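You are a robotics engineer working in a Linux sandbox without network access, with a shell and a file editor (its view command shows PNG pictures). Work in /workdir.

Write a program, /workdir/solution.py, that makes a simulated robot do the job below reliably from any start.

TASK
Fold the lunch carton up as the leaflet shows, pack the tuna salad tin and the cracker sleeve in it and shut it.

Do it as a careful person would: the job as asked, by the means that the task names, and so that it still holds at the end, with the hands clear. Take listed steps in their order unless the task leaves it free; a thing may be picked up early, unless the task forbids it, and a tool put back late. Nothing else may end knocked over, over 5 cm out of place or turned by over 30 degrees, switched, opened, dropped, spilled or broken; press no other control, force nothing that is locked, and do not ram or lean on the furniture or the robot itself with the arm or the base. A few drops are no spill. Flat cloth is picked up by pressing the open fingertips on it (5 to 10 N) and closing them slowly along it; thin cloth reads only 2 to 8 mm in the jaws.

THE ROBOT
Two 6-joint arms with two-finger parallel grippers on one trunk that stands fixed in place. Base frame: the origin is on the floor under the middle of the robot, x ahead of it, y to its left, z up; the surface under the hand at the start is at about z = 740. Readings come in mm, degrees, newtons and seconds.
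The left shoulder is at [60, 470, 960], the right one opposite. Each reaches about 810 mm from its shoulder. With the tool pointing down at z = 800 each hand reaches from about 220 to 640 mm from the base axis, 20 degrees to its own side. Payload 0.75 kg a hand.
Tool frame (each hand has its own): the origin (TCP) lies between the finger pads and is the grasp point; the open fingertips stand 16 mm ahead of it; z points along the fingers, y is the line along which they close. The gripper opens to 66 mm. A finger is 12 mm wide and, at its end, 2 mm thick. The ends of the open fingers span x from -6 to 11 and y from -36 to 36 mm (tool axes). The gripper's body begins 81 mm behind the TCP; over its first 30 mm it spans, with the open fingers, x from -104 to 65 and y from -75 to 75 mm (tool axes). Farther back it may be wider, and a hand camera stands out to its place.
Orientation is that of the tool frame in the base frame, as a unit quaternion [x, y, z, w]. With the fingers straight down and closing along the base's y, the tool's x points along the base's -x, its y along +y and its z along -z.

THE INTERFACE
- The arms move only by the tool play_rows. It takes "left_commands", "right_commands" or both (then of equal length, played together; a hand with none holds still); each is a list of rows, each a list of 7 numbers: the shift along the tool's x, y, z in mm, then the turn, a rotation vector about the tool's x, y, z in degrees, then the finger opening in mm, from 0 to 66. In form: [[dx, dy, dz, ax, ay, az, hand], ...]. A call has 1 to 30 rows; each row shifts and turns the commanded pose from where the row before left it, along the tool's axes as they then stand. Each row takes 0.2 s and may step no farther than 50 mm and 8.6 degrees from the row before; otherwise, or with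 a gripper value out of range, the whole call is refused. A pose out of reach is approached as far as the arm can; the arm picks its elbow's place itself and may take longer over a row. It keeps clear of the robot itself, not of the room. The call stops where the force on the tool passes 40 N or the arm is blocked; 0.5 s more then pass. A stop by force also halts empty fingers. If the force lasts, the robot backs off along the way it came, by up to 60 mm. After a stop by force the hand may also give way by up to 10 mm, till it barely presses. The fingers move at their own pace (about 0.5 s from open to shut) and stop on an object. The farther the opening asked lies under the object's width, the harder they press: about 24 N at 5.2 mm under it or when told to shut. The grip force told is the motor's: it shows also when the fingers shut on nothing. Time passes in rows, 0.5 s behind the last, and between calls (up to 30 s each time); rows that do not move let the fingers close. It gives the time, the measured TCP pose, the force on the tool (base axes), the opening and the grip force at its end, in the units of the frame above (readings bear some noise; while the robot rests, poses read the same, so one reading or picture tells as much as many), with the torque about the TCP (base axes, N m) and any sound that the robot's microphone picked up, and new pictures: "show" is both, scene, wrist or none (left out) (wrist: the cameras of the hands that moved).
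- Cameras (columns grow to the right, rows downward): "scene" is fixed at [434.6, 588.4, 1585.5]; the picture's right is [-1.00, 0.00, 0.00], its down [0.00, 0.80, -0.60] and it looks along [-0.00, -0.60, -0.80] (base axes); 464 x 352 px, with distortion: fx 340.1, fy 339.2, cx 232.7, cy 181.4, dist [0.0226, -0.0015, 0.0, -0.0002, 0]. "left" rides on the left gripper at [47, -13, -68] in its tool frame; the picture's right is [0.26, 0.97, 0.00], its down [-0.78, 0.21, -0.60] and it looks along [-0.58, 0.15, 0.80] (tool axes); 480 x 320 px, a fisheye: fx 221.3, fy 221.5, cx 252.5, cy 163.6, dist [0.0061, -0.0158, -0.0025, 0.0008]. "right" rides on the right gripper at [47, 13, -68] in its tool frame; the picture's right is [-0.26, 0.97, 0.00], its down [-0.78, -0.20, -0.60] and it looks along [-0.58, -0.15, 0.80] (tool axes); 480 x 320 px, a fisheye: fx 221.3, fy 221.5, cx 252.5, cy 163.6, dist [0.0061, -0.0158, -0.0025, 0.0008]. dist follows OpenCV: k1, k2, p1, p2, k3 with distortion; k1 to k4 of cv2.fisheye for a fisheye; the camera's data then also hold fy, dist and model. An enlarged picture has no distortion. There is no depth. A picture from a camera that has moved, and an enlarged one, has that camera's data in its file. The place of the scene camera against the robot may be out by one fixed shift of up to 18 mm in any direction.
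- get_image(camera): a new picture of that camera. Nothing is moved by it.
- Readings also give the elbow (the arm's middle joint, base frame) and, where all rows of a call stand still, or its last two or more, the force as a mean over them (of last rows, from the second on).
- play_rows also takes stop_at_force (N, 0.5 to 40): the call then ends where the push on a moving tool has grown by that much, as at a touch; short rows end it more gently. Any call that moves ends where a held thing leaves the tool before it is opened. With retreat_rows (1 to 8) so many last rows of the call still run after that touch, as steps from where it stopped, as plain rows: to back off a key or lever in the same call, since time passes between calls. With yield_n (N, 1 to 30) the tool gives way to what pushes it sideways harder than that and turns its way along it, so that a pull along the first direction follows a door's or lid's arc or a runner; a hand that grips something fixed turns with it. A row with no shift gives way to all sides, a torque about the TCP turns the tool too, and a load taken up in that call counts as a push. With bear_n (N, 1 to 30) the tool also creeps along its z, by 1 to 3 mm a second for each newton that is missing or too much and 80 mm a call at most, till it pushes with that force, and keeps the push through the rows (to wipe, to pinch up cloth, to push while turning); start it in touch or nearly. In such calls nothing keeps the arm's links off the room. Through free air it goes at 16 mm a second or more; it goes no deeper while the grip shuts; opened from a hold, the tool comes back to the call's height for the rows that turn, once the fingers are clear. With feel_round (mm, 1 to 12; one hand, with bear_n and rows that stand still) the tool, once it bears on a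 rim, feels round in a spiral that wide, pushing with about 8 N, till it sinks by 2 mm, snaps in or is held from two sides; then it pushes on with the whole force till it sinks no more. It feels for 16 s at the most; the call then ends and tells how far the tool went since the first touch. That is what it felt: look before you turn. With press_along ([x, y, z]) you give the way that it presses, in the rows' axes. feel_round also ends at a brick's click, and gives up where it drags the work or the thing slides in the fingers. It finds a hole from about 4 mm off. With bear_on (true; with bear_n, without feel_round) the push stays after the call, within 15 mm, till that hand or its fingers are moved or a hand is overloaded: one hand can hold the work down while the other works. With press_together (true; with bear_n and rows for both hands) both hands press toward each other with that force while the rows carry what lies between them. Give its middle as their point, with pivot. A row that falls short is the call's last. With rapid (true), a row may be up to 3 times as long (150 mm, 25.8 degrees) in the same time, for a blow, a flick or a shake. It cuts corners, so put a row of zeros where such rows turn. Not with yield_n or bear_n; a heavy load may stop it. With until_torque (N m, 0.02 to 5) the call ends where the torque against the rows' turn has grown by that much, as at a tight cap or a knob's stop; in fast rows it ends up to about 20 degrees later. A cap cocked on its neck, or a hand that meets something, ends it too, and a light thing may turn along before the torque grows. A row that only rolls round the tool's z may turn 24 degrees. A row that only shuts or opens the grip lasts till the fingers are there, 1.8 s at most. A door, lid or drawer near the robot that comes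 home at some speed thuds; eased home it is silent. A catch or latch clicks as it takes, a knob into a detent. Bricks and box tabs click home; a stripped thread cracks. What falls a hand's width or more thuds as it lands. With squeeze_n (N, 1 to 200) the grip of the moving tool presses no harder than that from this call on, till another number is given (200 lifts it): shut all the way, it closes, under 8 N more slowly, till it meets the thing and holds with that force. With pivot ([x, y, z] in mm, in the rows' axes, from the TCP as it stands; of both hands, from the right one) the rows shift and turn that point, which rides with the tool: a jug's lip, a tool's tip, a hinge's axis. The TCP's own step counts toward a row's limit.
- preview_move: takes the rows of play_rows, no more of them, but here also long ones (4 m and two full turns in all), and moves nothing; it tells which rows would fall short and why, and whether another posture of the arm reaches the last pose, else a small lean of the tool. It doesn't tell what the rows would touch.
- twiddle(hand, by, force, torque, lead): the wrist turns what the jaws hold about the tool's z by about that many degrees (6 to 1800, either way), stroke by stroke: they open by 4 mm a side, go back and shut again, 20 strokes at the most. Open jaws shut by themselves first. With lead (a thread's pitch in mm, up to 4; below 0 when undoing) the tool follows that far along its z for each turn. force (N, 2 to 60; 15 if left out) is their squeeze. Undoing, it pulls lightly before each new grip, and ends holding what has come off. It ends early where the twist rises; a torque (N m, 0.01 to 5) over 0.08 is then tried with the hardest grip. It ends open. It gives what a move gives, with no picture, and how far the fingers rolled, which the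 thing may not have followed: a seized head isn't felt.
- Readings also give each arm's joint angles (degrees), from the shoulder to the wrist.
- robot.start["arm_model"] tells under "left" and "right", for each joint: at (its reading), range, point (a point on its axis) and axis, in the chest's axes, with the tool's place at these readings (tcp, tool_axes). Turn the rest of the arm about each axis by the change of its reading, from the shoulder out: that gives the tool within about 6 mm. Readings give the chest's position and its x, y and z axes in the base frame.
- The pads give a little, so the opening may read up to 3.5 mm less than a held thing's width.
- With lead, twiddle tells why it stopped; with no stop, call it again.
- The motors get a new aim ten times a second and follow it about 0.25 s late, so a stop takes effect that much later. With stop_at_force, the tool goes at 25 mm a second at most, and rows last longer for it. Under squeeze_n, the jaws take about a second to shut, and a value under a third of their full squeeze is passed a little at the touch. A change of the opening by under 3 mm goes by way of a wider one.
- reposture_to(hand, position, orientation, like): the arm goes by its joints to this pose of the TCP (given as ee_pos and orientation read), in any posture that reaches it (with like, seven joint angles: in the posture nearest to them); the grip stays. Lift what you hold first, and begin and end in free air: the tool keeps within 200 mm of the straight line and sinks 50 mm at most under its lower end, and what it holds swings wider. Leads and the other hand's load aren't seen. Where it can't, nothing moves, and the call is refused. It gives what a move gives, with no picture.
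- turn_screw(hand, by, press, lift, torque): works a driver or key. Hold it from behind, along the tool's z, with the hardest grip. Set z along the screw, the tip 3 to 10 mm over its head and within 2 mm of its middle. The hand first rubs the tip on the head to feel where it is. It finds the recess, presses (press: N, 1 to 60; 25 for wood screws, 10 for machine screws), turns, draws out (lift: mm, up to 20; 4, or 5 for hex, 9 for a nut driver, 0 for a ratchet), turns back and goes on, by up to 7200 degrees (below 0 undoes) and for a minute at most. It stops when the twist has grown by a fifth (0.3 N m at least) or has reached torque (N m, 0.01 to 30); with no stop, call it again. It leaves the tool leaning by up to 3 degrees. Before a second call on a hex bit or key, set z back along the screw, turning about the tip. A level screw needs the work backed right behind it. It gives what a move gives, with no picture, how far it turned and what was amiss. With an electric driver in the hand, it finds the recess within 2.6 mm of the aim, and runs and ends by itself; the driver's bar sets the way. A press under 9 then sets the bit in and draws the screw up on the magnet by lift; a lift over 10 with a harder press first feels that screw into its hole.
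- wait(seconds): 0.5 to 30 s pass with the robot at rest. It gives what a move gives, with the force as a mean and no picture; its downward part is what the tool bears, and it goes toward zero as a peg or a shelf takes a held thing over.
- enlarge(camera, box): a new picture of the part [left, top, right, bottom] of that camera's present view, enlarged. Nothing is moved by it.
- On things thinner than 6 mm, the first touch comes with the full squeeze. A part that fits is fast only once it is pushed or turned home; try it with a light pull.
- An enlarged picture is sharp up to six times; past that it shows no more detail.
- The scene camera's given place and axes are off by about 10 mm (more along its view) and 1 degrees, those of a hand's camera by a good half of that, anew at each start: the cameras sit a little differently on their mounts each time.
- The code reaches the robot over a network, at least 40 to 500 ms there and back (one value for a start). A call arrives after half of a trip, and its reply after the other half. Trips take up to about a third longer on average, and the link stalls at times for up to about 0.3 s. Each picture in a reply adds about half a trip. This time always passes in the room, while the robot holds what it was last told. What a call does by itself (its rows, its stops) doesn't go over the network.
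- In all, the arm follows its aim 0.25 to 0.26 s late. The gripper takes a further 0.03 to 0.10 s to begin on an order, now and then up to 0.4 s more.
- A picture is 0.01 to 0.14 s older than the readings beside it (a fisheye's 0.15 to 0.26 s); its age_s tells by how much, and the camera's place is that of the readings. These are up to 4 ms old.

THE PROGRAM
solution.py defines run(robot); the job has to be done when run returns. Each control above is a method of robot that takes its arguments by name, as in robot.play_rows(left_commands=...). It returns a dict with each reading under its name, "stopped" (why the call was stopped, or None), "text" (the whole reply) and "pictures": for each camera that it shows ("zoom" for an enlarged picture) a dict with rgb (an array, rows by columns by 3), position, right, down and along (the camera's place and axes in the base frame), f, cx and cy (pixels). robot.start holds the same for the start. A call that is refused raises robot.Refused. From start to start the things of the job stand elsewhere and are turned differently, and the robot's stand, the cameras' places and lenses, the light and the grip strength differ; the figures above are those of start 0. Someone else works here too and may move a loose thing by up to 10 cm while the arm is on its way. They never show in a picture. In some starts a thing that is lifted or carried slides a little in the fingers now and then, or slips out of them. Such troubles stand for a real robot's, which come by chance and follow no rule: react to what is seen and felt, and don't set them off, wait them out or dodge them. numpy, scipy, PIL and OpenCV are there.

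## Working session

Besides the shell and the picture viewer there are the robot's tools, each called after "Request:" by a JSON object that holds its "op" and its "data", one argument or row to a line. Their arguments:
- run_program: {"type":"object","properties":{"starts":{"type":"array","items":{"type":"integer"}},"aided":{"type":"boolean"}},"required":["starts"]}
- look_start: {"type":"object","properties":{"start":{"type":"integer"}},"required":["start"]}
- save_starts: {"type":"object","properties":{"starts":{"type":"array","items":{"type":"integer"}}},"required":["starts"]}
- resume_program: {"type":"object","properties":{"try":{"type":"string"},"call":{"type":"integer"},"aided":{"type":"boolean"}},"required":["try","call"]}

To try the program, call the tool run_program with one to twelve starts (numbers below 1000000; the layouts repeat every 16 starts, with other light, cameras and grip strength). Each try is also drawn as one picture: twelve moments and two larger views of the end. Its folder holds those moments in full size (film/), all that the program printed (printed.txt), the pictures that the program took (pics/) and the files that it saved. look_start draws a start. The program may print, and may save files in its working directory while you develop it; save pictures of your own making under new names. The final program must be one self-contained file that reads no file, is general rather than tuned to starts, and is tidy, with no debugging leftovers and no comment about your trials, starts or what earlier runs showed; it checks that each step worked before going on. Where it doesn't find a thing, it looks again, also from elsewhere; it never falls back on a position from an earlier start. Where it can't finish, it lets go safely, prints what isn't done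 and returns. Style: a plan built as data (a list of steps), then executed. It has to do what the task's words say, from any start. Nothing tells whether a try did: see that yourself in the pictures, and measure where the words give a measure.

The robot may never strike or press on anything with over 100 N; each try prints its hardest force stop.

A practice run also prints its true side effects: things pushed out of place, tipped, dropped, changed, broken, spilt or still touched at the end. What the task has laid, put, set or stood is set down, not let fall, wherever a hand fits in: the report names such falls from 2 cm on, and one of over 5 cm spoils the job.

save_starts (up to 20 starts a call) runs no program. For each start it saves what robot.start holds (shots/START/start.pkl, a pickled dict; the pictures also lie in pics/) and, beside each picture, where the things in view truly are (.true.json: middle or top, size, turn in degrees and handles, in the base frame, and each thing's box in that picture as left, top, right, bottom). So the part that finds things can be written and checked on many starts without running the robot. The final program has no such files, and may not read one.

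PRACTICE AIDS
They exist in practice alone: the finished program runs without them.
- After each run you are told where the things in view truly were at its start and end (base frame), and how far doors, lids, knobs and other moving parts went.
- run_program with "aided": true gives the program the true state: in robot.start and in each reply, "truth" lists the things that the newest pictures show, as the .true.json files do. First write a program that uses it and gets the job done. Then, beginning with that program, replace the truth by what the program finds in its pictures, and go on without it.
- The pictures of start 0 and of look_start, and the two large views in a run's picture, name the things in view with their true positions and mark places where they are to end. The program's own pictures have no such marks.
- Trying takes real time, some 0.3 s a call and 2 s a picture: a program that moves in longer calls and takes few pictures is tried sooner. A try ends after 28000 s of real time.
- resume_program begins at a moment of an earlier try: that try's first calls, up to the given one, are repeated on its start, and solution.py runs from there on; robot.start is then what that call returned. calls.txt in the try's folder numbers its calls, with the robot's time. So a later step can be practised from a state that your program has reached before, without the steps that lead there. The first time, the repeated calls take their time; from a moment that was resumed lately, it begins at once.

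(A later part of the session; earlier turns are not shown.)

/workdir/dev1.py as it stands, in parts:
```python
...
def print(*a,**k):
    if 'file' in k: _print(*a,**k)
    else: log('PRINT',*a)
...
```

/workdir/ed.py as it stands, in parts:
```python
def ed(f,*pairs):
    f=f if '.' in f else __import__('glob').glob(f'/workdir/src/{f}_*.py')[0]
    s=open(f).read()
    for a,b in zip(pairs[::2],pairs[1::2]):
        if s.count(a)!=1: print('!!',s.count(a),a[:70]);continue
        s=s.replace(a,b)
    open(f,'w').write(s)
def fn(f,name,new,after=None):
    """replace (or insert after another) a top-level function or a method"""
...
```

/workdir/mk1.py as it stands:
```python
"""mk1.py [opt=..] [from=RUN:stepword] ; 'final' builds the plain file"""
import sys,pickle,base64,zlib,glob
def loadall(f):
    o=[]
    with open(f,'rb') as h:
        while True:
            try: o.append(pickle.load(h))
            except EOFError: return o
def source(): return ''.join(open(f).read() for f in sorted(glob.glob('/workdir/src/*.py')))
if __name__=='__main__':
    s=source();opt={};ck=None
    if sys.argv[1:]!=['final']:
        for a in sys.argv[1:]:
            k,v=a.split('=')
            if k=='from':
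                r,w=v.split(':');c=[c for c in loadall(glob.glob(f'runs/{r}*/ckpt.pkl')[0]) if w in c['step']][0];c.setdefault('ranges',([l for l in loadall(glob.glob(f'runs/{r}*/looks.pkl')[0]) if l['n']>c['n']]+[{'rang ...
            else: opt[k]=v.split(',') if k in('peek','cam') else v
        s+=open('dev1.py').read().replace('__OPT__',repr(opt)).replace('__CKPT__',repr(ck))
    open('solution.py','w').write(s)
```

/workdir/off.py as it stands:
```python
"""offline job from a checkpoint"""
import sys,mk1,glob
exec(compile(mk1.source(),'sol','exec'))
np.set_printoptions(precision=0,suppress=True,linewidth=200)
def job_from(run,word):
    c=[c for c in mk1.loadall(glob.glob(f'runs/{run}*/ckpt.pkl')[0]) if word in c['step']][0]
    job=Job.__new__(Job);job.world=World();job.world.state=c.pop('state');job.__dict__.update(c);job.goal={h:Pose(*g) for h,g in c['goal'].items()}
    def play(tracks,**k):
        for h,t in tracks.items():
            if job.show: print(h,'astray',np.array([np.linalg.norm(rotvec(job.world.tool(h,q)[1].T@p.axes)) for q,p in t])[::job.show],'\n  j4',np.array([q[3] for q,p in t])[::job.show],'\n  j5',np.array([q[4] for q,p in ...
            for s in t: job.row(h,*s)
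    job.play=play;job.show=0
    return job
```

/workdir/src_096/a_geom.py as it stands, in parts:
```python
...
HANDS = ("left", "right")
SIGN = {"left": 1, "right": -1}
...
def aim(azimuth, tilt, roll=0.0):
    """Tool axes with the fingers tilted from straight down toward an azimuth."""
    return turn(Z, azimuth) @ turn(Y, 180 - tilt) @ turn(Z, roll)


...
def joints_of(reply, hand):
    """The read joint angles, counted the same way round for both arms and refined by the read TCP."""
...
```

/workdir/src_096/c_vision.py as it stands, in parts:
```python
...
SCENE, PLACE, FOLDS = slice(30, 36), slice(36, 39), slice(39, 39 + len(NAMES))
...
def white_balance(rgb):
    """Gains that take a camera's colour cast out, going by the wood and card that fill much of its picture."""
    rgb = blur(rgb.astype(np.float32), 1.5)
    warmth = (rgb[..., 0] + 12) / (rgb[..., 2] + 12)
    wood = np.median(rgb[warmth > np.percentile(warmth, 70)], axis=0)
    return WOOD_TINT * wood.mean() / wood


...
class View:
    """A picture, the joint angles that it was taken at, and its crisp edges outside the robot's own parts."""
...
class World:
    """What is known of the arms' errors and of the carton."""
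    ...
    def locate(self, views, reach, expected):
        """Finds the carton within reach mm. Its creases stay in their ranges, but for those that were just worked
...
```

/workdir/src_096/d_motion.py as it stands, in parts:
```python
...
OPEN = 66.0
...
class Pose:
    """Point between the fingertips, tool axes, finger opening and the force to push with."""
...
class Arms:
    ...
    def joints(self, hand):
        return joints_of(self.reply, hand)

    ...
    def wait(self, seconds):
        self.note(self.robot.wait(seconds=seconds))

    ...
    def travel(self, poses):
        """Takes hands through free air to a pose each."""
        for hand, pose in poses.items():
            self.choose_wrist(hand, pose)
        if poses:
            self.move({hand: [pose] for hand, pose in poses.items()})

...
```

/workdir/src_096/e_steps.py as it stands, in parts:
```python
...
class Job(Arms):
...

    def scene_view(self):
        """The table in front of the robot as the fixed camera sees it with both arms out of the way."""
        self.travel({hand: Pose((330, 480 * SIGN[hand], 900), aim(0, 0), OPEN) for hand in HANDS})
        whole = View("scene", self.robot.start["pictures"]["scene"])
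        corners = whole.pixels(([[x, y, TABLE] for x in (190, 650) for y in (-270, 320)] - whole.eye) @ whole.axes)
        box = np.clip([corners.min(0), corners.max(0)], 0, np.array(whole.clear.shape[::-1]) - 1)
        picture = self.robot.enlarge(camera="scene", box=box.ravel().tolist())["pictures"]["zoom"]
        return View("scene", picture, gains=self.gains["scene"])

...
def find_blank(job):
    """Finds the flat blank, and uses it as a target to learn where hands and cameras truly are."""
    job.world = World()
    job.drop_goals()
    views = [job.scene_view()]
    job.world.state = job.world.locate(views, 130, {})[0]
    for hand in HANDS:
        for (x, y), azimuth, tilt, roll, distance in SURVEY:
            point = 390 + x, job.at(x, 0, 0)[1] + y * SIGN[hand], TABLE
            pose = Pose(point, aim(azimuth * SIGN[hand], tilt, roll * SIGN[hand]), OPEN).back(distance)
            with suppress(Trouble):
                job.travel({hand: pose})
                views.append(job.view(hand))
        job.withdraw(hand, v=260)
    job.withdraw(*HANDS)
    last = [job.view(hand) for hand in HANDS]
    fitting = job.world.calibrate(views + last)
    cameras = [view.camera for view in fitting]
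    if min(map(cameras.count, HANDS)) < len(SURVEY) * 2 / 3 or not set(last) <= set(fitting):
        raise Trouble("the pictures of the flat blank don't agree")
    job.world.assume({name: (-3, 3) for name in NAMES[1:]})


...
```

View /workdir/v/m.png

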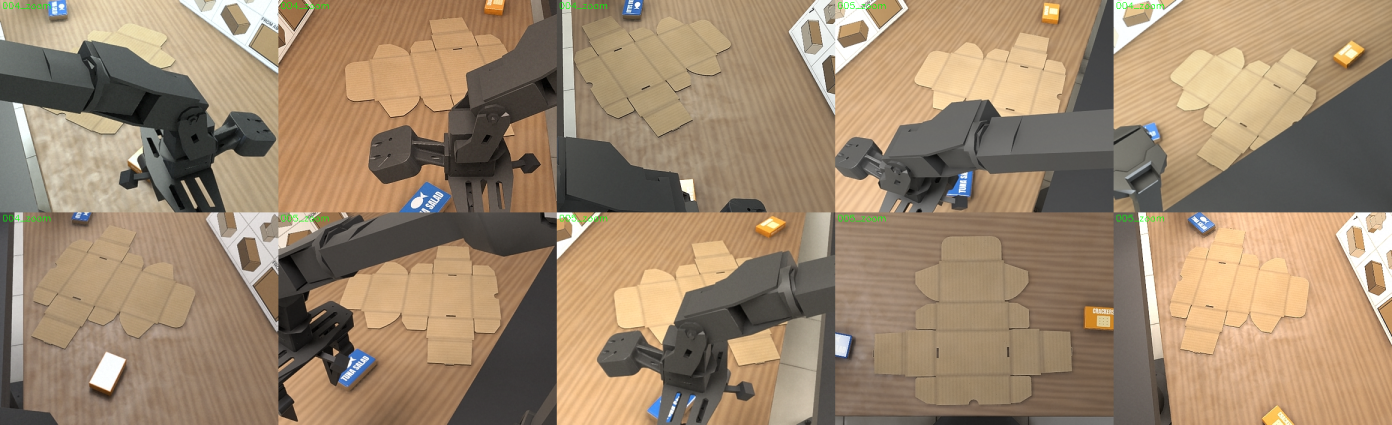

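```bash
cd /workdir; sed -n 330,765p src/e_steps.py
```

```text
    start = sweeping(min(job.fold(hand + " front ear"), -11) - 20)
    job.choose_wrist(hand, start.but(50 * ear.flat + 50 * Z), *(sweeping(angle) for angle in range(0, 181, 30)))
    job.go(hand, start.but(50 * ear.flat + 60 * Z), start.but(40 * ear.flat + 10 * Z), start, step=25)
    job.go(hand, *(sweeping(angle, np.interp(angle, [90, 150], [2, 0])) for angle in range(0, 177, 16)), step=7)
    job.go(hand, sweeping(176).but(gap=0))
    job.go(hand, sweeping(130), sweeping(100).but(gap=50))
    job.go(hand, sweeping(100).but(50 * ear.flat + 20 * Z, 50))


def fold_back_ear(job, hand):
    """Pushes the ear round with shut fingers."""
    if OTHER[hand] not in job.holds:
        job.hold_front(OTHER[hand], 390, 0, force=22)
    ear = job.wall(hand, "back", EAR_V).side_crease(job.fold("back") + 4, 38)

    def pushing(angle, force=0, clear=5):
        axes = aim(job.heading + np.interp(angle, [0, 90], [-100, -58]) * SIGN[hand], 48)
        return Pose(ear.at(angle, 32, -clear), axes, 0, force * ear.out(angle + 90))

    angles = np.linspace(min(job.fold(hand + " back ear"), -12), 145, 11)
    start, sweep = pushing(angles[0], clear=16), [pushing(angle, 1) for angle in angles]
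    job.choose_wrist(hand, start.back(60), *sweep[::2])
    job.go(hand, start.but(70 * ear.flat + 70 * Z), start.but(40 * ear.flat + 10 * Z), start, step=25)
    job.go(hand, *sweep, step=8)
    job.go(hand, *(pushing(angle) for angle in np.linspace(130, 75, 4)), step=10)
    job.go(hand, pushing(75).back(70))


def raise_side(job, hand):
    """Lifts the carton by its front wall, sets it down on a finger under the outer wall and folds that up."""
    holder, job.clicked = OTHER[hand], False
    job.hold_front(holder, 405, 8 * SIGN[hand])
    side, hold = job.side(hand, -15), job.goal[holder]
    lean = 82 if job.fold(holder + " outer") > 80 else 63

    def under(angle):
        return side.pose(side.at(angle, 51, -HALF_CARD), np.interp(angle, [31, 90], [25, 58]), 12, OPEN, -1)

    start = side.pose(side.at(0, 44, 55), 8, 12, OPEN, -1)
    job.choose_wrist(hand, start.back(100), start, *(under(angle) for angle in range(31, 91, 14)))
    job.go(hand, start.but(105 * side.flat + 78 * Z), start.but(105 * side.flat + 8 * Z))
    lifted = job.front_pose(holder, lean, 35)
    job.go(holder, hold.but(), lifted.but(88 * Z), step=10)
    job.go(hand, start.but(30 * side.flat), start, step=12)
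    job.move({hand: [under(31)], holder: [lifted.but(45 * Z), hold.but(), hold]}, step=6)
    job.go(hand, *(under(angle) for angle in np.linspace(40, 88, 5)), step=10)
    job.go(hand, *(under(angle) for angle in np.linspace(75, 35, 4)), step=12)
    job.go(hand, under(35).back(100))


def rolling(job, hand, angle):
    """The jaws astride the upright outer wall, with the inner wall turned over by this angle."""
    top = job.side(hand, np.interp(angle, [90, 150], [-5, 0]), 64.5, -1)
    slant = np.interp(angle, [0, 90, 160, 180], [55, 42, 5, -8])
    radius = np.interp(angle, [0, 90, 155, 170, 180], [28, 37, 56, 55, 50])
    point = top.at(90 + angle, radius, -HALF_CARD) + 6.7 * top.out(90 + min(angle, 90))
    gap = (2 - (point - top.point) @ top.flat) / np.cos(np.radians(slant))
    return top.pose(point, 90 - slant, 15, max(gap, 56 if angle < 90 else 15.5), 1)


def pinch_down(job, hand):
    """From astride the double wall: pinches it lightly, slides down it and leaves."""
    end = rolling(job, hand, 180)
    job.go(hand, end.but(10 * Z), step=3)
    job.go(hand, end.but(10 * Z, 0))
    job.go(hand, end.but(-10 * Z, 0), step=2, squeeze_n=4)
    job.go(hand, end.but(-9 * Z, 14, 1.5 * job.aside(hand)))
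    job.go(hand, end.but(-8 * Z, 24))
    job.go(hand, end.but(10 * Z, 40), squeeze_n=200)
    over = end.but(67 * Z + 7 * job.ahead(), 40)
    job.go(hand, over, over.but(5 * Z + 60 * job.aside(hand)))


def crease_top(job, hand):
    """Bends the crease at the outer wall's top on its own, so that it will push the tab down into the slot."""
    top = job.side(hand, -5, 64.5, -1)

    def bending(angle, radius=17, force=0):
        gap = (2 + radius * np.sin(np.radians(max(angle, 60)))) / np.cos(np.radians(55))
        return top.pose(top.at(90 + angle, radius, -HALF_CARD), 35, 15, max(gap, 33), 1, -force * Z)

    job.go(hand, bending(22, 30), bending(22), step=6)
    job.go(hand, bending(70, force=2), bending(90, force=5), *2 * [bending(112, force=8)], step=3)
    job.go(hand, bending(80), bending(42), bending(42, 34), step=5)


def hold_lid(job, hand):
    """Changes the hand's hold to the lid and keeps the back wall upright, so that its ear lies low."""
    def holding(back, lid):
        crease = job.lid(hand, 42, back, -1)
        return crease.pose(crease.at(lid, 62.5), lid, 45, 0, push=-2 * Z)

    job.let_go(hand)
    job.look()
    job.grip(hand, holding(job.fold("back"), job.fold("lid")), holding(86, 2))
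    job.holds[hand] = "lid"
    job.go(hand, holding(86, 2), step=3)


def roll_side(job, hand):
    """Straddles the side flap, rolls its inner wall over the ears and wipes it down toward the slot."""
    holder = OTHER[hand]
    if job.fold(hand + " top") + job.fold(hand + " inner") > 75:
        raise Trouble("the inner wall has sprung out again, too bent to be rolled anew")
    if job.fold(hand + " outer") < 22:
        raise_side(job, hand)
    if holder not in job.holds:
        job.hold_front(holder, 405, 8 * SIGN[hand])

    def rising(share):
        side = job.side(hand, -5, facing=-1)
        return side.pose(side.at(17 + 73 * share, 108 - 12 * share, -2), 40, 15, max(share - 0.2, 0) * 70, 1)

    aside = job.aside(hand)
    entry = [rising(0).but(50 * aside + 110 * Z), rising(0).but(50 * aside + 4 * Z), rising(0)]
    lifting = [*map(rising, (0.2, 0.4, 0.6, 0.8, 1)), *(rolling(job, hand, angle) for angle in range(10, 51, 10))]
    closing = [rolling(job, hand, angle) for angle in range(70, 181, 10)]
    job.choose_wrist(hand, *entry, *lifting, rolling(job, hand, 0), *closing)
    job.go(hand, *entry, step=25)
    if job.fold(holder + " outer") < 80:
        hold_lid(job, holder)
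    job.go(hand, *lifting, step=5)
    crease_top(job, hand)
    job.go(hand, *closing, step=4)
    pinch_down(job, hand)
    if job.holds[holder] == "lid":
        job.let_go(*HANDS)


def latch_side(job, hand):
    """Presses on the top of the double wall, and pinches it again, until its tab has clicked into the slot."""
    if OTHER[hand] not in job.holds:
        job.hold_front(OTHER[hand], 400, 0)
    job.press(hand, job.spot(hand, (-3, 69, 66), -90, 56, 180, 0), 10)
    job.let_go(hand)
    if not job.clicked:
        end = rolling(job, hand, 180)
        way = [end.but(70 * Z + 60 * job.aside(hand), 40), end.but(65 * Z, 40)]
        job.choose_wrist(hand, *way, end)
        job.go(hand, *way)
        job.go(hand, end.but(15 * Z, 40), step=10)
        pinch_down(job, hand)
    if not job.clicked:
        raise Trouble("no click was heard")
    job.world.assume({f"{hand} {name}": (88, 92) for name in ("front ear", "back ear", "outer", "top", "inner")})


def place_tray(job):
    """Slides the finished tray to where both hands can reach into it and round its lid."""
    job.middle = 20
    job.hold_front("right", 356, 0, force=0)
    job.let_go(*HANDS)


# ------------------------------------------------------------------ packing

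def sight_item(job, item, hand, height, middle, reach):
    """Place of the item as the hand's camera sees it now, or None."""
    view = job.view(hand)
    place, sure = item_lying(view, camera_of(view, job.world.state), item, height, middle, reach)
    return place if sure > 0.3 and abs(place[:2] - middle[:2]).max() < reach else None


def find_item(job, item, first):
    """Looks over one half of the table after the other; gives the item's x, y and heading."""
    for hand in (first, OTHER[first]):
        for x, y in ((340, 330), (420, 410), (270, 260), (430, 260)):
            job.travel({hand: Pose((x, y * SIGN[hand], TABLE + 190), aim(-90 * SIGN[hand], 25, 180), OPEN)})
            place = sight_item(job, item, hand, TABLE, (400, 290 * SIGN[hand]), 230)
            if place is not None:
                return place
        job.withdraw(hand)
    raise Trouble(f"the {item.name} isn't to be seen")


def in_tray(job, item, first):
    """Looks into the tray from above, with one hand and then the other; tells whether the item lies in it."""
    for hand in (first, OTHER[first]):
        job.withdraw(OTHER[hand], v=260)
        job.travel({hand: Pose(job.at(-25, 0, 125), aim(job.heading, 21, 180), OPEN)})
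        if sight_item(job, item, hand, TABLE + 2 * HALF_CARD, job.at(0, 0, 0), 60) is not None:
            return True
    return False


def draw_out(job, item, hand, place):
    """Slides the item away from the robot's body, with the fingertips on its top, to make room for the gripper."""
    pose = Pose([*place[:2], TABLE + item.size[2] + 2], aim(-135 * SIGN[hand], 30), 0)
    job.press(hand, pose, 6)
    job.go(hand, pose.but((330 - place[0]) * X, push=-6 * Z), step=6)
    job.let_go(hand, v=260)


def pick_item(job, item, hand, place):
    """Grips the item across its width, looking again from just above it."""
    for _ in range(3):
        azimuth = (place[2] + 90 * SIGN[hand] + 90) % 180 - 90 - 90 * SIGN[hand]
        pose = Pose([*place[:2], TABLE + 9] + 14 * turn(Z, azimuth)[:, 0], aim(azimuth, 21, 180), OPEN)
        if np.linalg.norm(job.goal[hand].tip - pose.tip - 30 * Z) < 12:
            job.go(hand, pose.but(20 * Z))
            job.settle(hand)
            job.go(hand, pose, step=8)
            job.settle(hand)
            job.go(hand, pose.but(gap=0))
            if abs(job.opening(hand) - item.size[1]) < 5:
                job.holds[hand], job.way_down[hand] = item.name, (pose.but(100 * Z, 0), pose.but(gap=0))
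                job.picked.add(item)
                return
            job.go(hand, pose, pose.but(60 * Z))
            break
        job.choose_wrist(hand, pose.but(80 * Z), pose)
        job.go(hand, pose.but(60 * Z), pose.but(30 * Z))
        place = sight_item(job, item, hand, TABLE, place, 60)
        if place is None:
            break
    raise Trouble(f"the {item.name} wasn't where it had been seen")


def carrying(job, item, hand, middle, lean):
    """The pose that puts the item's middle at a point, going by how the camera sees it lie in the fingers."""
    view, now = job.view(hand), job.pose(hand)
    as_gripped = np.array([-13.0, -5, 21])
    seen, sure = fit_box(view, camera_of(view, job.world.state), item,
                         lambda n: (now.axes @ turn(Y, -n[2]), now.tip + now.axes @ [n[0], 0, n[1]]), as_gripped)
    x, z, tilt = seen if sure > 0.3 else as_gripped
    tilt = np.clip(tilt - np.clip(tilt - 21, -5, 5), 10, 26)
    axes = turn(job.ahead(), lean) @ aim(job.heading, tilt, 180)
    return Pose(middle - axes @ [np.clip(x, -30, 5), 0, np.clip(z, -6, 10)], axes, 0)


def pack_item(job, item, first, v, lean, height):
    """Lays the item in the tray, clear of the side walls where the lid's wings will go."""
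    if item in job.picked and in_tray(job, item, first):
        return
    place = find_item(job, item, first)
    hand = "left" if place[1] > job.at(0, 0, 0)[1] else "right"
    job.withdraw(OTHER[hand])
    if place[0] < 285:
        draw_out(job, item, hand, place)
        place = find_item(job, item, hand)
    pick_item(job, item, hand, place)
    job.go(hand, job.goal[hand].but(30 * Z))
    job.look(hands=[OTHER[hand]])
    job.withdraw(OTHER[hand], v=260)
    over = Pose(job.at(-5, v, height + 85), aim(job.heading, 21, 180), 0)
    job.go(hand, job.goal[hand].but(50 * Z))
    job.choose_wrist(hand, over.but(200 * job.aside(hand)), over)
    job.go(hand, over.but(200 * job.aside(hand)), over)
    down = carrying(job, item, hand, job.at(1, v, height), lean)
    job.go(hand, down.but(65 * Z))
    job.settle(hand)
    job.go(hand, down.but(12 * Z), step=15)
    job.settle(hand)
    job.go(hand, down, step=4)
    del job.holds[hand]
    job.go(hand, down.but(gap=item.size[1] + 4))
    job.go(hand, down.back(110, item.size[1] + 4), step=15)
    if not in_tray(job, item, hand):
        raise Trouble(f"the {item.name} isn't to be seen in the tray")


# ----------------------------------------------------------------- shutting

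def hold_ridge(job, hand):
    """Holds the tray down by the top of a side wall."""
    if job.holds.get(hand) != "press":
        if job.holds:
            job.let_go(*HANDS)
            job.look()
        job.press(hand, job.spot(hand, (-13, 71, 68), -90, 52, 180, 44), 18)
        job.look()


def fold_wing(job, hand):
    """Turns the wing in by its edge, then pinches it flat against the lid."""
    hold_ridge(job, OTHER[hand])
    wing = job.lid(hand, WING_V, job.fold("back")).side_crease(job.fold("lid"), 52)
    if job.fold(hand + " wing") < 40:
        arc = [wing.pose(wing.at(angle, 22), angle, 45, 0) for angle in np.linspace(job.fold(hand + " wing"), 110, 12)]
        rest = wing.pose(wing.at(60, 22), 60, 45, 0)
        job.grip(hand, *arc)
        job.go(hand, *arc, step=5)
        job.go(hand, arc[-3], rest, step=5)
        job.go(hand, rest.but(gap=30))
        job.go(hand, rest.back(70, 30))

    def pinching(depth, gap, force=0):
        return wing.pose(wing.at(180, depth), 0, 20, gap, push=-force * wing.flat)

    job.choose_wrist(hand, pinching(-70, OPEN), pinching(44, 0))
    job.go(hand, pinching(-80, OPEN), pinching(-40, OPEN), step=25)
    job.go(hand, pinching(32, OPEN, 2), step=6)
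    job.go(hand, pinching(36, 56, 1), pinching(39, 46, 1), pinching(42, 30, 1), pinching(44, 15, 1), step=3)
    job.go(hand, *4 * [pinching(44, 0)])
    job.go(hand, pinching(38, 40), pinching(25, OPEN), pinching(-70, OPEN), step=15)


def fold_tuck(job):
    """Grips the tuck flap and bends it over."""
    hold_ridge(job, "right")
    tuck = job.lid("left", -5, job.fold("back")).next_crease(job.fold("lid"), LID_LENGTH)

    def holding(angle):
        return tuck.pose(tuck.at(angle, 20), angle, 42, 0)

    arc = [holding(angle) for angle in np.linspace(job.fold("tuck"), 100, 10)]
    job.choose_wrist("left", arc[0].back(80), *arc)
    job.go("left", arc[0].back(80, 44).but(100 * tuck.side))
    job.grip("left", *arc)
    job.go("left", *arc, step=5)
    job.go("left", holding(75), holding(55), step=5)
    job.go("left", holding(55).but(gap=30))
    job.go("left", holding(55).back(70, 30))


def tuck_crease(job, ajar, back=91):
    """The crease between lid and tuck flap with the lid so many degrees ajar."""
    return job.lid("left", -20, back).next_crease(180 - ajar - back, LID_LENGTH)


def pressing(job, ajar, gap, force):
    """The rear fingertip on the lid, the front one clear above the front wall."""
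    tuck = tuck_crease(job, ajar)
    return tuck.pose(tuck.at(0, -42, -HALF_CARD), 2 * ajar - 96, 25, gap, -1,
                     force * tuck.square + min(force, 1) * tuck.flat)


def tuck_in(job):
    """Takes lid and tuck flap in the fork of the jaws and steers the flap in behind the front wall."""
    job.press("right", job.spot("right", (-20, 79.5, 66), -90, 44, -90, 0), 20)
    job.look()
    back = job.fold("back")

    def forking(ajar, tucked, slant, force, back=91, seat=2):
        tuck = tuck_crease(job, ajar, back)
        return tuck.pose(tuck.at(tucked, 42, -HALF_CARD), ajar - 90 + slant, 25, 46, 1,
                         force * tuck.square - seat * tuck.flat)

    ajar = 180 - back - job.fold("lid")
    slant = 0.6 * (68 - ajar)
    start = forking(ajar, job.fold("tuck") - 10, slant, 0, back, 0)
    swing = [forking(a, np.interp(a, [55, 85], [115, 104]), 0.7 * (67 - a), np.interp(a, [55, 75], [1, 2]))
             for a in range(82, 27, -6) if a < ajar]
    job.choose_wrist("left", start.but(25 * Z), *swing[::3])
    job.go("left", start.but(25 * Z + 90 * job.aside("left")), start.but(20 * Z), start)
    job.go("left", *(forking(ajar, tucked, slant, 0, back) for tucked in (70, 85, 100)), step=4)
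    job.go("left", *swing, pressing(job, 24, 46, 1), pressing(job, 18, 52, 1.5), pressing(job, 12, 58, 2), step=3)
    job.let_go("right", v=240)


def shut_lid(job):
    """Tucks the flap in, unless it is in, and keeps the lid pressed down until its crease has set."""
    job.let_go(*job.holds)
    job.look()
    ajar = 180 - job.fold("back") - job.fold("lid")
    if ajar > 30:
        tuck_in(job)
    else:
        job.withdraw("right", v=240)
        job.travel({"left": pressing(job, ajar, 64, 0).but(40 * Z)})
        job.go("left", pressing(job, ajar, 64, 0), step=8)
    job.go("left", pressing(job, 6, 64, 2), pressing(job, 0, 64, 3), step=2)
    job.wait(30)
    job.go("left", pressing(job, 0, 64, 0).but(70 * Z), step=5)


# ----------------------------------------------------------------- the plan

# A step names what it does, how, and the range of angles in which it has to leave certain creases.
Step = namedtuple("Step", "name action arguments creases")
SIDES = ("right", "left")

PLAN = [
    Step("find the blank", find_blank, (), None),
    Step("square the blank", square_blank, (), None),
    Step("raise the front wall", raise_front, ("right",), {"front": (80, 95)}),
    Step("raise the back wall", raise_back, (), {"back": (69, 96)}),
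    *(step for hand in HANDS for step in (
        Step(f"fold the {hand} front ear in", fold_front_ear, (hand,), {f"{hand} front ear": (65, 120)}),
        Step(f"fold the {hand} back ear in", fold_back_ear, (hand,), {f"{hand} back ear": (48, 100)}))),
    *(step for hand in SIDES for step in (
        Step(f"raise the {hand} side wall", raise_side, (hand,), {f"{hand} outer": (18, 62)}),
        Step(f"roll the {hand} inner wall in", roll_side, (hand,),
             {f"{hand} outer": (80, 100), f"{hand} top": (30, 130), f"{hand} inner": (30, 150)}),
        Step(f"latch the {hand} tab", latch_side, (hand,), {}))),
    Step("place the tray", place_tray, (), {}),
    Step("pack the tuna salad tin", pack_item, (TIN, "left", -30, -15, 18), {}),
    Step("pack the cracker sleeve", pack_item, (SLEEVE, "right", 26, 0, 25), {}),
    *(Step(f"fold the {hand} lid wing", fold_wing, (hand,), {f"{hand} wing": (87, 104)}) for hand in SIDES),
    Step("fold the tuck flap", fold_tuck, (), {"tuck": (33, 70)}),
    Step("shut the lid", shut_lid, (), {"lid": (85, 98), "tuck": (40, 136)}),
]


def faults(job, step):
    """Looks at the carton and names the creases that don't stand as the step has to leave them."""
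    job.look(step.creases)
    return ", ".join(f"the {name} crease stands at {job.fold(name):.0f} degrees"
                     for name, (low, high) in step.creases.items() if not low <= job.fold(name) <= high)


def carry_out(job, step):
    """Does a step and checks the carton afterwards."""
    step.action(job, *step.arguments)
    if step.creases is not None:
        job.withdraw(*(hand for hand in HANDS if hand not in job.holds))
        amiss = faults(job, step)
        if amiss:
            raise Trouble(amiss)


def attempt(job, step):
    """Tries a step a few times, backing off and looking again after trouble; tells whether it got done."""
    for count in range(5):
        try:
            if count and step.creases is not None:
                job.withdraw(*HANDS, v=110 + 25 * count)
                if not faults(job, step) and step.creases:
                    return True
            carry_out(job, step)
            return True
        except (Trouble, job.robot.Refused) as trouble:
            print(f"Trying to {step.name}: {trouble}")
            with suppress(Trouble, job.robot.Refused):
                job.back_off()
    return False


def run(robot):
    job = Job(robot)
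    for number, step in enumerate(PLAN):
        if not attempt(job, step):
            print("Not done:", "; ".join(left.name for left in PLAN[number:]))
            return
    print("The carton is folded, packed and shut.")
```

```bash
cd /workdir; cat src/a_geom.py; cat dev1.py; cat sm.sh; cat ed.py
```

```text
"""Folds the lunch carton as its leaflet shows, packs the tin and the cracker sleeve in it and shuts it.

A jointed model of the carton is fitted to the hand cameras' pictures. On the flat blank this calibrates the arms;
later it tells where the carton lies and how far each crease is folded. PLAN lists the steps and their checks.
"""

import re
from collections import namedtuple
from contextlib import suppress

import cv2
import numpy as np
from scipy.optimize import minimize
from scipy.spatial import cKDTree
from scipy.spatial.transform import Rotation

TABLE = 740.0
HANDS = ("left", "right")
SIGN = {"left": 1, "right": -1}
OTHER = {"left": "right", "right": "left"}
X, Y, Z = np.eye(3)


class Trouble(Exception):
    """A step could not be carried out."""


# ---------------------------------------------------------------- geometry

def turn(axis, degrees):
    """Rotation matrix about a unit axis."""
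    return cv2.Rodrigues(np.asarray(axis, float) * np.radians(degrees))[0]


def rotvec(matrix):
    """Rotation vector of a matrix, in degrees."""
    return Rotation.from_matrix(matrix).as_rotvec(degrees=True)


def unit(vector):
    return vector / (np.linalg.norm(vector, axis=-1, keepdims=True) + 1e-12)


def aim(azimuth, tilt, roll=0.0):
    """Tool axes with the fingers tilted from straight down toward an azimuth."""
    return turn(Z, azimuth) @ turn(Y, 180 - tilt) @ turn(Z, roll)


# -------------------------------------------------------------- kinematics

UPPER_ARM, FOREARM, HAND = np.array([59.55, 0.0, 300.0]), 300.0, 199.7
JOINT_RANGE = np.array([[-175, 175], [-104, 70], [2, 178], [-175, 175], [-105, 126], [-175, 175]])


def shoulder(hand):
    return np.array([60.0, 470.0 * SIGN[hand], 960.0])


def forward(hand, q):
    """TCP, tool axes, and a point and an axis for each joint."""
    base = turn(Z, q[0])
    elbow = shoulder(hand) + base @ turn(Y, q[1]) @ UPPER_ARM
    fore = base @ turn(Y, q[1] + q[2] - 90) @ turn(X, q[3])
    wrist = elbow + FOREARM * fore[:, 0]
    tool = fore @ turn(Y, q[4]) @ turn(X, q[5]) @ turn(Y, 90)
    points = np.array([shoulder(hand), shoulder(hand), elbow, wrist, wrist, wrist])
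    axes = np.array([Z, base[:, 1], base[:, 1], fore[:, 0], fore[:, 1], tool[:, 2]])
    return wrist + HAND * tool[:, 2], tool, points, axes


def inverse(hand, tcp, tool):
    """Joint angles for every roll of the forearm, and by how many degrees the tool then points astray."""
    d = tcp - HAND * tool[:, 2] - shoulder(hand)
    upper, far = np.linalg.norm(UPPER_ARM), np.linalg.norm(d)
    if far > upper + FOREARM - 2:
        raise Trouble(f"the {hand} hand can't reach {tcp.round()}")
    rise = np.arcsin(d[2] / far)
    at_shoulder = np.arccos((upper ** 2 + far ** 2 - FOREARM ** 2) / (2 * upper * far))
    at_wrist = np.arccos((FOREARM ** 2 + far ** 2 - upper ** 2) / (2 * FOREARM * far))
    swing = np.degrees(np.arctan2(d[1], d[0]))
    lift = np.degrees(np.arctan2(UPPER_ARM[2], UPPER_ARM[0]) - rise - at_shoulder)
    dip = np.degrees(at_wrist - rise)
    m = (turn(Z, swing) @ turn(Y, dip)).T @ tool @ turn(Y, -90)
    roll = np.radians(np.arange(-172, 173))[:, None]
    across, upward = np.cos(roll) * m[1] + np.sin(roll) * m[2], np.cos(roll) * m[2] - np.sin(roll) * m[1]
    bend = np.arctan2(-upward[:, :1], m[0, 0])
    upward = np.sin(bend) * m[0] + np.cos(bend) * upward
    wrist = np.degrees(np.c_[roll, bend, np.arctan2(upward[:, 1], upward[:, 2])])
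    return np.c_[np.tile([swing, lift, dip + 90 - lift], (len(roll), 1)), wrist], np.degrees(abs(across[:, 0]))


def pose_of(reply, hand):
    return (np.array(reply[hand + "_ee_pos"], float),
            Rotation.from_quat(reply[hand + "_orientation"]).as_matrix())


def joints_of(reply, hand):
    """The read joint angles, counted the same way round for both arms and refined by the read TCP."""
    q = np.array(reply[hand + "_joint angles"], float)[[0, 1, 3, 4, 5, 6]]
    q[[0, 3, 5]] *= -SIGN[hand]
    tcp, _, points, axes = forward(hand, q)
    q[:3] += np.degrees(np.linalg.lstsq(np.cross(axes[:3], tcp - points[:3]).T,
                                        pose_of(reply, hand)[0] - tcp, rcond=0.05)[0])
    return q


# ---- development wrapper
import pickle,base64,sys,traceback,time,zlib
np.set_printoptions(precision=1,suppress=True,linewidth=200)
OPT=__OPT__
CKPT=__CKPT__
SH={'front':'F','back':'B','lid':'L','tuck':'T'}
def sh(n): return SH.get(n) or ''.join(w[0] for w in n.split())
TN={'front':'front wall','back':'back wall','lid':'lid','tuck':'tuck flap'}
for _h in HANDS: TN.update({f'{_h} {a}':f'{_h} {b}' for a,b in (('front ear','front ear'),('back ear','back ear'),('outer','outer wall'),('top','wall top'),('inner','inner wall'),('wing','lid wing'))})
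def log(*a):
    with open('log.txt','a') as f: print(*a,file=f)
def save(name,x):
    with open(name,'ab') as f: pickle.dump(x,f)
class Spy:
    def __init__(s,r): s.r=r;s.start=r.start;s.Refused=r.Refused;s.n=0;s.T={};s.t=0
    def __getattr__(s,k):
        def f(**kw):
            s.n+=1
            try: r=getattr(s.r,k)(**kw)
            except s.Refused as e: log('  REFUSED',k,str(e)[:150]);raise
            s.T.update({t['name']:t for t in r.get('truth',[])} if r.get('pictures') else {});s.t=r.get('time',s.t)
            ex=[l.replace('out of reach, approached as far as the arm can','OOR')[:150 if 'reach' in l else 70] for l in r['text'].split('\n') if not l.startswith(('time','left_','right_','chest')) and 'joints allow' not in l and 'stops so' not in l]
            if ex and (k in('play_rows','wait') or 'heard' in r['text']): log('   TEXT',s.n,where(),ex)
            return r
        return f
def where():
    f=sys._getframe(2)
    while f.f_back and f.f_code.co_name in ('f','play','move','go','settle','braced','look','_look','wait','view','_move','_view'): f=f.f_back
    return f'{f.f_code.co_name}:{f.f_lineno-f.f_code.co_firstlineno}'
def true_state(job):
    T=job.robot.T;x=np.full(FOLDS.stop,np.nan)
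    M={'front wall':(-48.9,0),'back wall':(48.9,0),'left outer wall':(0,83.3),'right outer wall':(0,-83.3)}
    a=[complex(*v) for k,v in M.items() if 'lunch carton '+k in T];b=[complex(*T['lunch carton '+k]['pivot'][:2]) for k in M if 'lunch carton '+k in T]
    if 'lunch carton' in T:
        t=T['lunch carton'];a+=[30,-30];b+=[complex(*t['centre'][:2])+k*np.exp(1j*np.radians((t['yaw']+180)%180-90)) for k in (30,-30)]
    if len(a)>1:
        a=np.array(a);b=np.array(b);w=((b-b.mean())*(a-a.mean()).conj()).sum();w/=abs(w);o=b.mean()-w*a.mean()
        g=getattr(job,'gauge',(1,0));o=o*g[0]+g[1];x[PLACE]=o.real,o.imag,np.degrees(np.angle(w*g[0]))
    for n,t in TN.items():
        if 'lunch carton '+t in T: x[FOLDS][NAMES.index(n)]=T['lunch carton '+t]['now']
    return x
_locate=World.locate
def locate(w,views,reach,exp):
    job=JOB[0];t0=time.process_time();out=_locate(w,views,reach,exp);st,_,ag=out;doubts=45*np.isin(NAMES,list(exp));x=true_state(job)
    if views[0].camera!='scene' and not hasattr(job,'gauge') and not np.isnan(x[36]):
        g=np.exp(1j*np.radians(st[38]-x[38]));job.gauge=g,complex(*st[36:38])-g*complex(*x[36:38]);x=true_state(job)
    save('looks.pkl',dict(n=job.robot.n,where=where(),step=STEP[0],prior=w.state.copy(),reach=reach,doubts=doubts,exp=exp,ranges=w.ranges.copy(),est=st,truth=x,views=[(v.camera,v.picture,v.joints,job.gains[v.camera]) for v in views],tilt=job.robot.T.get('lunch carton',{}).get('tilt')))
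    e=st-x;fs=[]
    for k,n in enumerate(NAMES):
        t,m=x[FOLDS][k],st[FOLDS][k]
        if doubts[k]>6 or abs(t-m)>5 or n in SH and abs(m)>4 or abs(t-LAST.get(n,0))>5: fs.append(f'{sh(n)}={m:.0f}'+('' if abs(t-m)<2 else f'({t:.0f})'))
        if t==t: LAST[n]=t
    log('  LOOK',job.robot.n,st[PLACE],'err',e[PLACE],'ag %.2f'%ag,'tilt',job.robot.T.get('lunch carton',{}).get('tilt'),*fs,'WIDE'*(reach>50))
    if OPT.get('override') and views[0].camera!='scene': return (np.where(np.isnan(x),st,x),out[1],1)
    return out
World.locate=locate;LAST={};JOB=[];STEP=['']
_look=Job.look
def look(s,*a,**k): s.robot.T={};return _look(s,*a,**k)
Job.look=look
_vw=Job.view
def _view(s,h):
    v=_vw(s,h)
    if sys._getframe(1).f_code.co_name not in('look','<listcomp>'): save('views.pkl',dict(n=s.robot.n,where=where(),step=STEP[0],state=s.world.state.copy(),view=(h,v.picture,v.joints,s.gains[h]),T=dict(s.robot.T),gauge=getattr(s,'gauge',(1,0)),gap=s.opening(h)))
    return v
Job.view=_view
_sight=sight_item
def sight_item(job,item,*a):
    job.robot.T={};p=_sight(job,item,*a);t=job.robot.T.get(item.name);e=''
    if t:
        g=getattr(job,'gauge',(1,0));o=complex(*t['centre'][:2])*g[0]+g[1];e=np.array([o.real,o.imag,(t['yaw']+90)%180-90,t['centre'][2],t['tilt']])
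    log('  ITEM',job.robot.n,item.name[:4],p,e);return p
_mv=Arms.move
def _move(s,paths,*a,**k):
    if where() in OPT.get('split','').split(','):
        while max(map(len,paths.values()))>2:
            _mv(s,{h:p[:2] for h,p in paths.items()},*a,**k);peek(s,*paths);log('      miss',*[x for h in paths for x in(s.miss(h)@turn(Z,s.heading),s.opening(h))]);paths={h:p[2:] or p[-1:] for h,p in paths.items()}
    _mv(s,paths,*a,**k)
    for h in paths:
        R=turn(Z,s.heading);m=s.miss(h)@R
        with open('moves.txt','a') as f: print(s.robot.n,where(),h[0],'at',(s.pose(h).tip-s.at(0,0,0))@R,'miss',m,'F',np.array(s.reply[h+'_contact_force'])@R,'g',s.opening(h),'BRANCH'*int(abs(s.joints(h)[3]-s.aimed[h][3])>45),file=f)
    w=where()
    if any(w.startswith(p) for p in OPT.get('peek',())): peek(s,*paths)
Arms.move=_move
def peek(job,*hs):
    job.robot.T={}
    for h in (OPT.get('cam') or hs[:1]): job.robot.get_image(camera=h)
    x=true_state(job);log('   PEEK',job.robot.n,where(),x[PLACE],job.robot.T.get('lunch carton',{}).get('tilt'),*[f'z{sh(n)}={job.robot.T["lunch carton "+TN[n]]["centre"][2]-740:.0f}' for n in NAMES if (n[-5:] in('inner','outer') and 'raise_side' in where() or n[-4:] in('tuck','wing','back') and 'raise_back' in where()) and 'lunch carton '+TN[n] in job.robot.T],*[f'{sh(n)}={t:.1f}' for n,t in zip(NAMES,x[FOLDS]) if abs(t-LAST.get(n,0))>2 or 'pinch' in where() and t>5 and n[-3:] in('top','ner','ter')]);LAST.update({n:t for n,t in zip(NAMES,x[FOLDS]) if abs(t-LAST.get(n,0))>2})
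_print=print
def print(*a,**k):
    if 'file' in k: _print(*a,**k)
    else: log('PRINT',*a)
KEEP='command aimed goal lead trim roll gap clicks holds middle gauge reply'.split()
def run(robot):
    try: run_(robot)
    except Exception: log("FAILED",traceback.format_exc()[-900:])
def run_(robot):
    robot=Spy(robot);first=0
    if CKPT:
        c=pickle.loads(zlib.decompress(base64.b64decode(CKPT)));job=Job.__new__(Job);job.robot=robot;job.world=World();job.world.state=c.pop('state');job.world.ranges=c.pop('ranges');robot.n=c.pop('n');first=[s.name for s in PLAN].index(c.pop('step'));LAST.update(c.pop('last'))
        job.__dict__.update(c);job.goal={h:Pose(*g) for h,g in c['goal'].items()};job.way_down={h:[Pose(*p) for p in w] for h,w in c['way_down'].items()}
    else: job=Job(robot)
    JOB.append(job)
    for step in PLAN[first:]:
        c={k:v for k,v in job.__dict__.items() if k not in('robot','world')};c['goal']={h:(p.tip,p.axes,p.gap,p.push) for h,p in job.goal.items()};c['way_down']={h:[(p.tip,p.axes,p.gap) for p in w] for h,w in job.way_down.items()};c['picked']=set(map(tuple,job.picked));c['reply']={k:v for k,v in job.reply.items() if k not in('pictures','truth')}
        save('ckpt.pkl',dict(c,state=job.world.state,ranges=job.world.ranges,n=robot.n,step=step.name,last=LAST));STEP[0]=step.name
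        log('STEP',step.name,robot.n,robot.t)
        if OPT.get('until') and OPT['until'] in step.name: return
        if OPT.get('once'):
            try: carry_out(job,step)
            except Trouble as e: log('FAILED',e);return
        elif not attempt(job,step): log('FAILED',step.name);return
    log('DONE',robot.n,robot.t)
for d in runs/$1*; do echo $d; grep -E "PRINT|FAILED|DONE|PEEK|REFUSED|OOR|$2" $d/log.txt | cut -c1-${3:-150}; grep -c BRANCH $d/moves.txt | grep -v '^0'; done
def ed(f,*pairs):
    f=f if '.' in f else __import__('glob').glob(f'/workdir/src/{f}_*.py')[0]
    s=open(f).read()
    for a,b in zip(pairs[::2],pairs[1::2]):
        if s.count(a)!=1: print('!!',s.count(a),a[:70]);continue
        s=s.replace(a,b)
    open(f,'w').write(s)
def fn(f,name,new,after=None):
    """replace (or insert after another) a top-level function or a method"""
    import re
    f=f if '.' in f else __import__('glob').glob(f'/workdir/src/{f}_*.py')[0]
    s=open(f).read();m=re.search(r'^( *)(def|class) '+(after or name)+r'[(:]',s,re.M);ind=len(m[1])
    e=re.compile(r'\n+(?= {0,%d}\S)|\n*\Z'%ind).search(s,m.end())
    new=new.strip('\n')
    s=s[:e.start()]+('\n\n' if ind else '\n\n\n')+new+s[e.start():] if after else s[:m.start()]+new+s[e.start() if new else e.end():]
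    open(f,'w').write(s)
```

```bash
cd /workdir; ls shots | tr '\n' ' '; cat runs/096_start100/pics/004_zoom.json; echo; cat runs/096_start100/pics/000_left.json; echo; python3 -c "
import json;d=json.load(open('shots/4/pics/000_scene.true.json'));print([t for t in (d if isinstance(d,list) else d['things']) if t['name']=='lunch carton'])"; nproc
```

```text
0 1 10 11 12 13 14 15 2 3 4 5 6 7 8 9 {"position": [195.6, -695.2, 1391.8], "right": [0.9249, -0.3803, 0.0], "down": [-0.2336, -0.5681, -0.7891], "along": [0.3001, 0.7299, -0.6142], "f": 682.8, "cx": 244.8, "cy": 90.0, "age_s": 0.044}
{"position": [330.4, 165.6, 1075.1], "right": [-0.2529, 0.9673, 0.0204], "down": [0.7861, 0.1931, 0.5872], "along": [0.564, 0.1646, -0.8092], "f": 221.3, "cx": 252.5, "cy": 163.6, "fy": 221.5, "dist": [0.0061, -0.0158, -0.0025, 0.0008], "model": "fisheye", "age_s": 0.228}
[{'name': 'lunch carton', 'centre': [354.0, -33.0, 741.0], 'size': [166.0, 98.0, 3.0], 'yaw': -53.0, 'tilt': 0, 'foot_top_z': [740.0, 743.0], 'box': [172, 195, 249, 249]}]
2
```

Request:
{"op": "save_starts", "data": {
  "starts": [100,101,102,103,104,105,106,107,108,109]
}}

```text
shots/100: start.pkl, pics/000_scene.true.json, pics/000_right.true.json, pics/000_left.true.json
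shots/101: start.pkl, pics/000_scene.true.json, pics/000_right.true.json, pics/000_left.true.json
shots/102: start.pkl, pics/000_scene.true.json, pics/000_right.true.json, pics/000_left.true.json
shots/103: start.pkl, pics/000_scene.true.json, pics/000_right.true.json, pics/000_left.true.json
shots/104: start.pkl, pics/000_scene.true.json, pics/000_right.true.json, pics/000_left.true.json
shots/105: start.pkl, pics/000_scene.true.json, pics/000_right.true.json, pics/000_left.true.json
shots/106: start.pkl, pics/000_scene.true.json, pics/000_right.true.json, pics/000_left.true.json
shots/107: start.pkl, pics/000_scene.true.json, pics/000_right.true.json, pics/000_left.true.json
shots/108: start.pkl, pics/000_scene.true.json, pics/000_right.true.json, pics/000_left.true.json
shots/109: start.pkl, pics/000_scene.true.json, pics/000_right.true.json, pics/000_left.true.json
```

```bash
cd /workdir; cat > t40.py <<'E'
from off import *
import pickle,json,time
from PIL import Image
for s in list(range(16))+list(range(100,110)):
    st=pickle.load(open(f'shots/{s}/start.pkl','rb'))
    d=json.load(open(f'shots/{s}/pics/000_scene.true.json'));d=d if isinstance(d,list) else d['things']
    t=[t for t in d if t['name']=='lunch carton']
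    if not t:
        d=json.load(open(f'shots/{s}/pics/000_left.true.json'));d=d if isinstance(d,list) else d['things'];t=[t for t in d if t['name']=='lunch carton']
    t=t[0];T=np.array([*t['centre'][:2],(t['yaw']+180)%180-90])
    G={c:white_balance(p['rgb']) for c,p in st['pictures'].items()}
    V={c:View(c,p,None if c=='scene' else joints_of(st,c),G[c]) for c,p in st['pictures'].items()}
    groups={'S':[V['scene']],'L':[V['left']],'R':[V['right']]}
    z=sorted(glob.glob(f'runs/096_start{s}/pics/00*_zoom.png'))
    if z:
        p=json.load(open(z[0][:-3]+'json'));p['rgb']=np.array(Image.open(z[0]).convert('RGB'));zv=View('scene',p,None,G['scene'])
        groups['Z']=[zv];groups['SZ']=[V['scene'],zv]
    o=[]
    for k,g in groups.items():
        x,_,a=World().locate(g,130,{});e=x[PLACE]-T
        o.append(f'{k} {np.hypot(*e[:2]):3.0f} {e[2]:3.0f} {a:.2f}')
    print(s,T,' | '.join(o),flush=True)
E
time python3 t40.py
```

```text
0 [382.  -1.  -2.] S  14  -0 0.88 | L   4   1 0.71 | R  14  -2 0.50
1 [364.  51.   7.] S  15  -1 0.70 | L  25   0 0.66 | R   9  -0 0.75
2 [345. -27. -28.] S  15   2 0.80 | L   7   3 0.47 | R  28  -2 0.68
3 [340.  69.  22.] S  21  -1 0.56 | L   1  -0 0.96 | R  11  -1 0.75
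4 [354. -33.  37.] S  24  -0 0.52 | L  16   2 0.64 | R  16   3 0.83
5 [360. -26.  16.] S   8  -0 0.58 | L  30  -4 0.73 | R  26   0 0.59
6 [334.  72.  19.] S  17   1 0.93 | L  23  -1 0.57 | R  12   1 0.72
7 [328.  26.   5.] S  13   0 0.54 | L  22   2 0.64 | R  18  -1 0.49
8 [327.  14.  17.] S  15  -2 0.87 | L  12   1 0.74 | R  17  -1 0.73
9 [368.  89. -34.] S  10   1 0.93 | L  20   2 0.67 | R  26   0 0.57
10 [356.  26.  26.] S  41   0 0.51 | L  13   4 0.69 | R   3  -1 0.82
11 [387.   8.  29.] S  15   1 0.92 | L   3  -0 0.71 | R  18  -4 0.85
12 [332.  22.   1.] S  25  -1 0.60 | L  12  -2 0.79 | R  23   4 0.60
13 [369.  86. -24.] S  17  -1 0.40 | L  19  -4 0.69 | R  14   4 0.66
14 [362. -36. -22.] S   8  -0 0.44 | L  10  -4 0.62 | R   8   1 0.62
15 [332.  60.  22.] S  28   0 0.51 | L  25   1 0.60 | R  26   3 0.51
100 [354. -33.  37.] S  43   1 0.51 | L  15   3 0.92 | R  17   3 0.82 | Z 143 -36 0.31 | SZ  43   1 0.43
101 [360. -26.  16.] S  10  -0 0.92 | L  23  -3 0.56 | R  19   1 0.45 | Z  11  -0 0.46 | SZ  11  -0 0.66
102 [334.  72.  19.] S  21   2 0.45 | L  15  -1 0.60 | R   4   1 0.62 | Z  19   2 0.17 | SZ  20   2 0.28
103 [328.  26.   5.] S  17  -0 0.86 | L  23   2 0.65 | R  11   0 0.71 | Z  17  -0 0.48 | SZ  17  -0 0.61
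104 [327.  14.  17.] S  50   0 0.68 | L  17   1 0.72 | R  17  -1 0.59 | Z  46   0 0.10 | SZ  46   0 0.16
105 [368.  89. -33.] S  12  -0 0.71 | L  18   1 0.59 | R  31  -0 0.48 | Z  13  -1 0.47 | SZ  12  -1 0.60
106 [356.  26.  26.] S  10   1 0.54 | L  14   3 0.63 | R   3  -1 0.74 | Z  13   1 0.30 | SZ  11   1 0.36
107 [387.   8.  29.] S  14  -0 0.36 | L   3   1 0.83 | R   1  -4 0.49 | Z  11   1 0.22 | SZ  13   0 0.28
108 [332.  22.   1.] S  10   0 0.75 | L  14  -0 0.51 | R  28   4 0.72 | Z  11   0 0.38 | SZ  11   0 0.84
109 [369.  86. -24.] S  11   1 0.67 | L  14  -5 0.62 | R  14   4 0.69 | Z   9   0 0.87 | SZ  10   0 0.80
real	3m6.324s
user	3m24.273s
sys	0m0.731s
```

```bash
cd /workdir; python3 - <<'E'
from ed import *
fn('e','scene_view','')
fn('e','view','''
    def view(self, camera):
        self.wait(0.5)
        picture = self.robot.get_image(camera=camera)["pictures"][camera]
        return View(camera, picture, self.joints(camera) if camera in HANDS else None, self.gains[camera])
''')
ed('e','''    views = [job.scene_view()]
    job.world.state = job.world.locate(views, 130, {})[0]
''','''    views = [job.view(camera) for camera in ("scene", *HANDS)]
    job.world.state = np.median([job.world.locate([view], 130, {})[0] for view in views], axis=0)
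    job.travel({hand: Pose((330, 480 * SIGN[hand], 900), aim(0, 0), OPEN) for hand in HANDS})
''')
E
grep -n -A12 "def view" src/e_steps.py; grep -n -A22 "^def raise_back" src/e_steps.py | cut -c1-90 | sed -n '14,22p'; python3 mk1.py until=ear peek=raise_back:16,raise_back:17,raise_back:18 cam=left,scene
```

```text
74:    def view(self, camera):
75-        self.wait(0.5)
76-        picture = self.robot.get_image(camera=camera)["pictures"][camera]
77-        return View(camera, picture, self.joints(camera) if camera in HANDS else None, self.gains[camera])
78-
79-    def withdraw(self, *hands, v=135):
80-        """Takes hands to where they overlook the carton from their own side."""
81-        self.travel({hand: self.spot(hand, (-10, v, 190), -90, 14, 0, OPEN) for hand in hands})
82-
83-    def look(self, expected=None, hands=HANDS):
84-        """Measures the carton through the hands' cameras, given the ranges hoped for of creases just worked on."""
85-        views = [self.view(hand) for hand in hands]
86-        for reach, enough in ((14, 0.55), (110, 0.33)):
296-    job.choose_wrist("left", sweep[0].but(60 * aside + 50 * Z), *sweep[::2])
297-    job.go("left", sweep[0].but(70 * aside + 90 * Z), sweep[0].but(60 * aside))
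298-    if start == 10:
299-        job.go("right", job.front_pose("right", 46, 50).but(35 * Z), step=8)
300-    job.go("left", sweep[0], step=15)
301-    job.go("right", hold, step=8)
302-    job.let_go("right")
303-    job.press("right", job.spot("right", (10, 136, 5), -90, 45, 0, 0), 22)
304-    job.go("left", *sweep, step=16)
```

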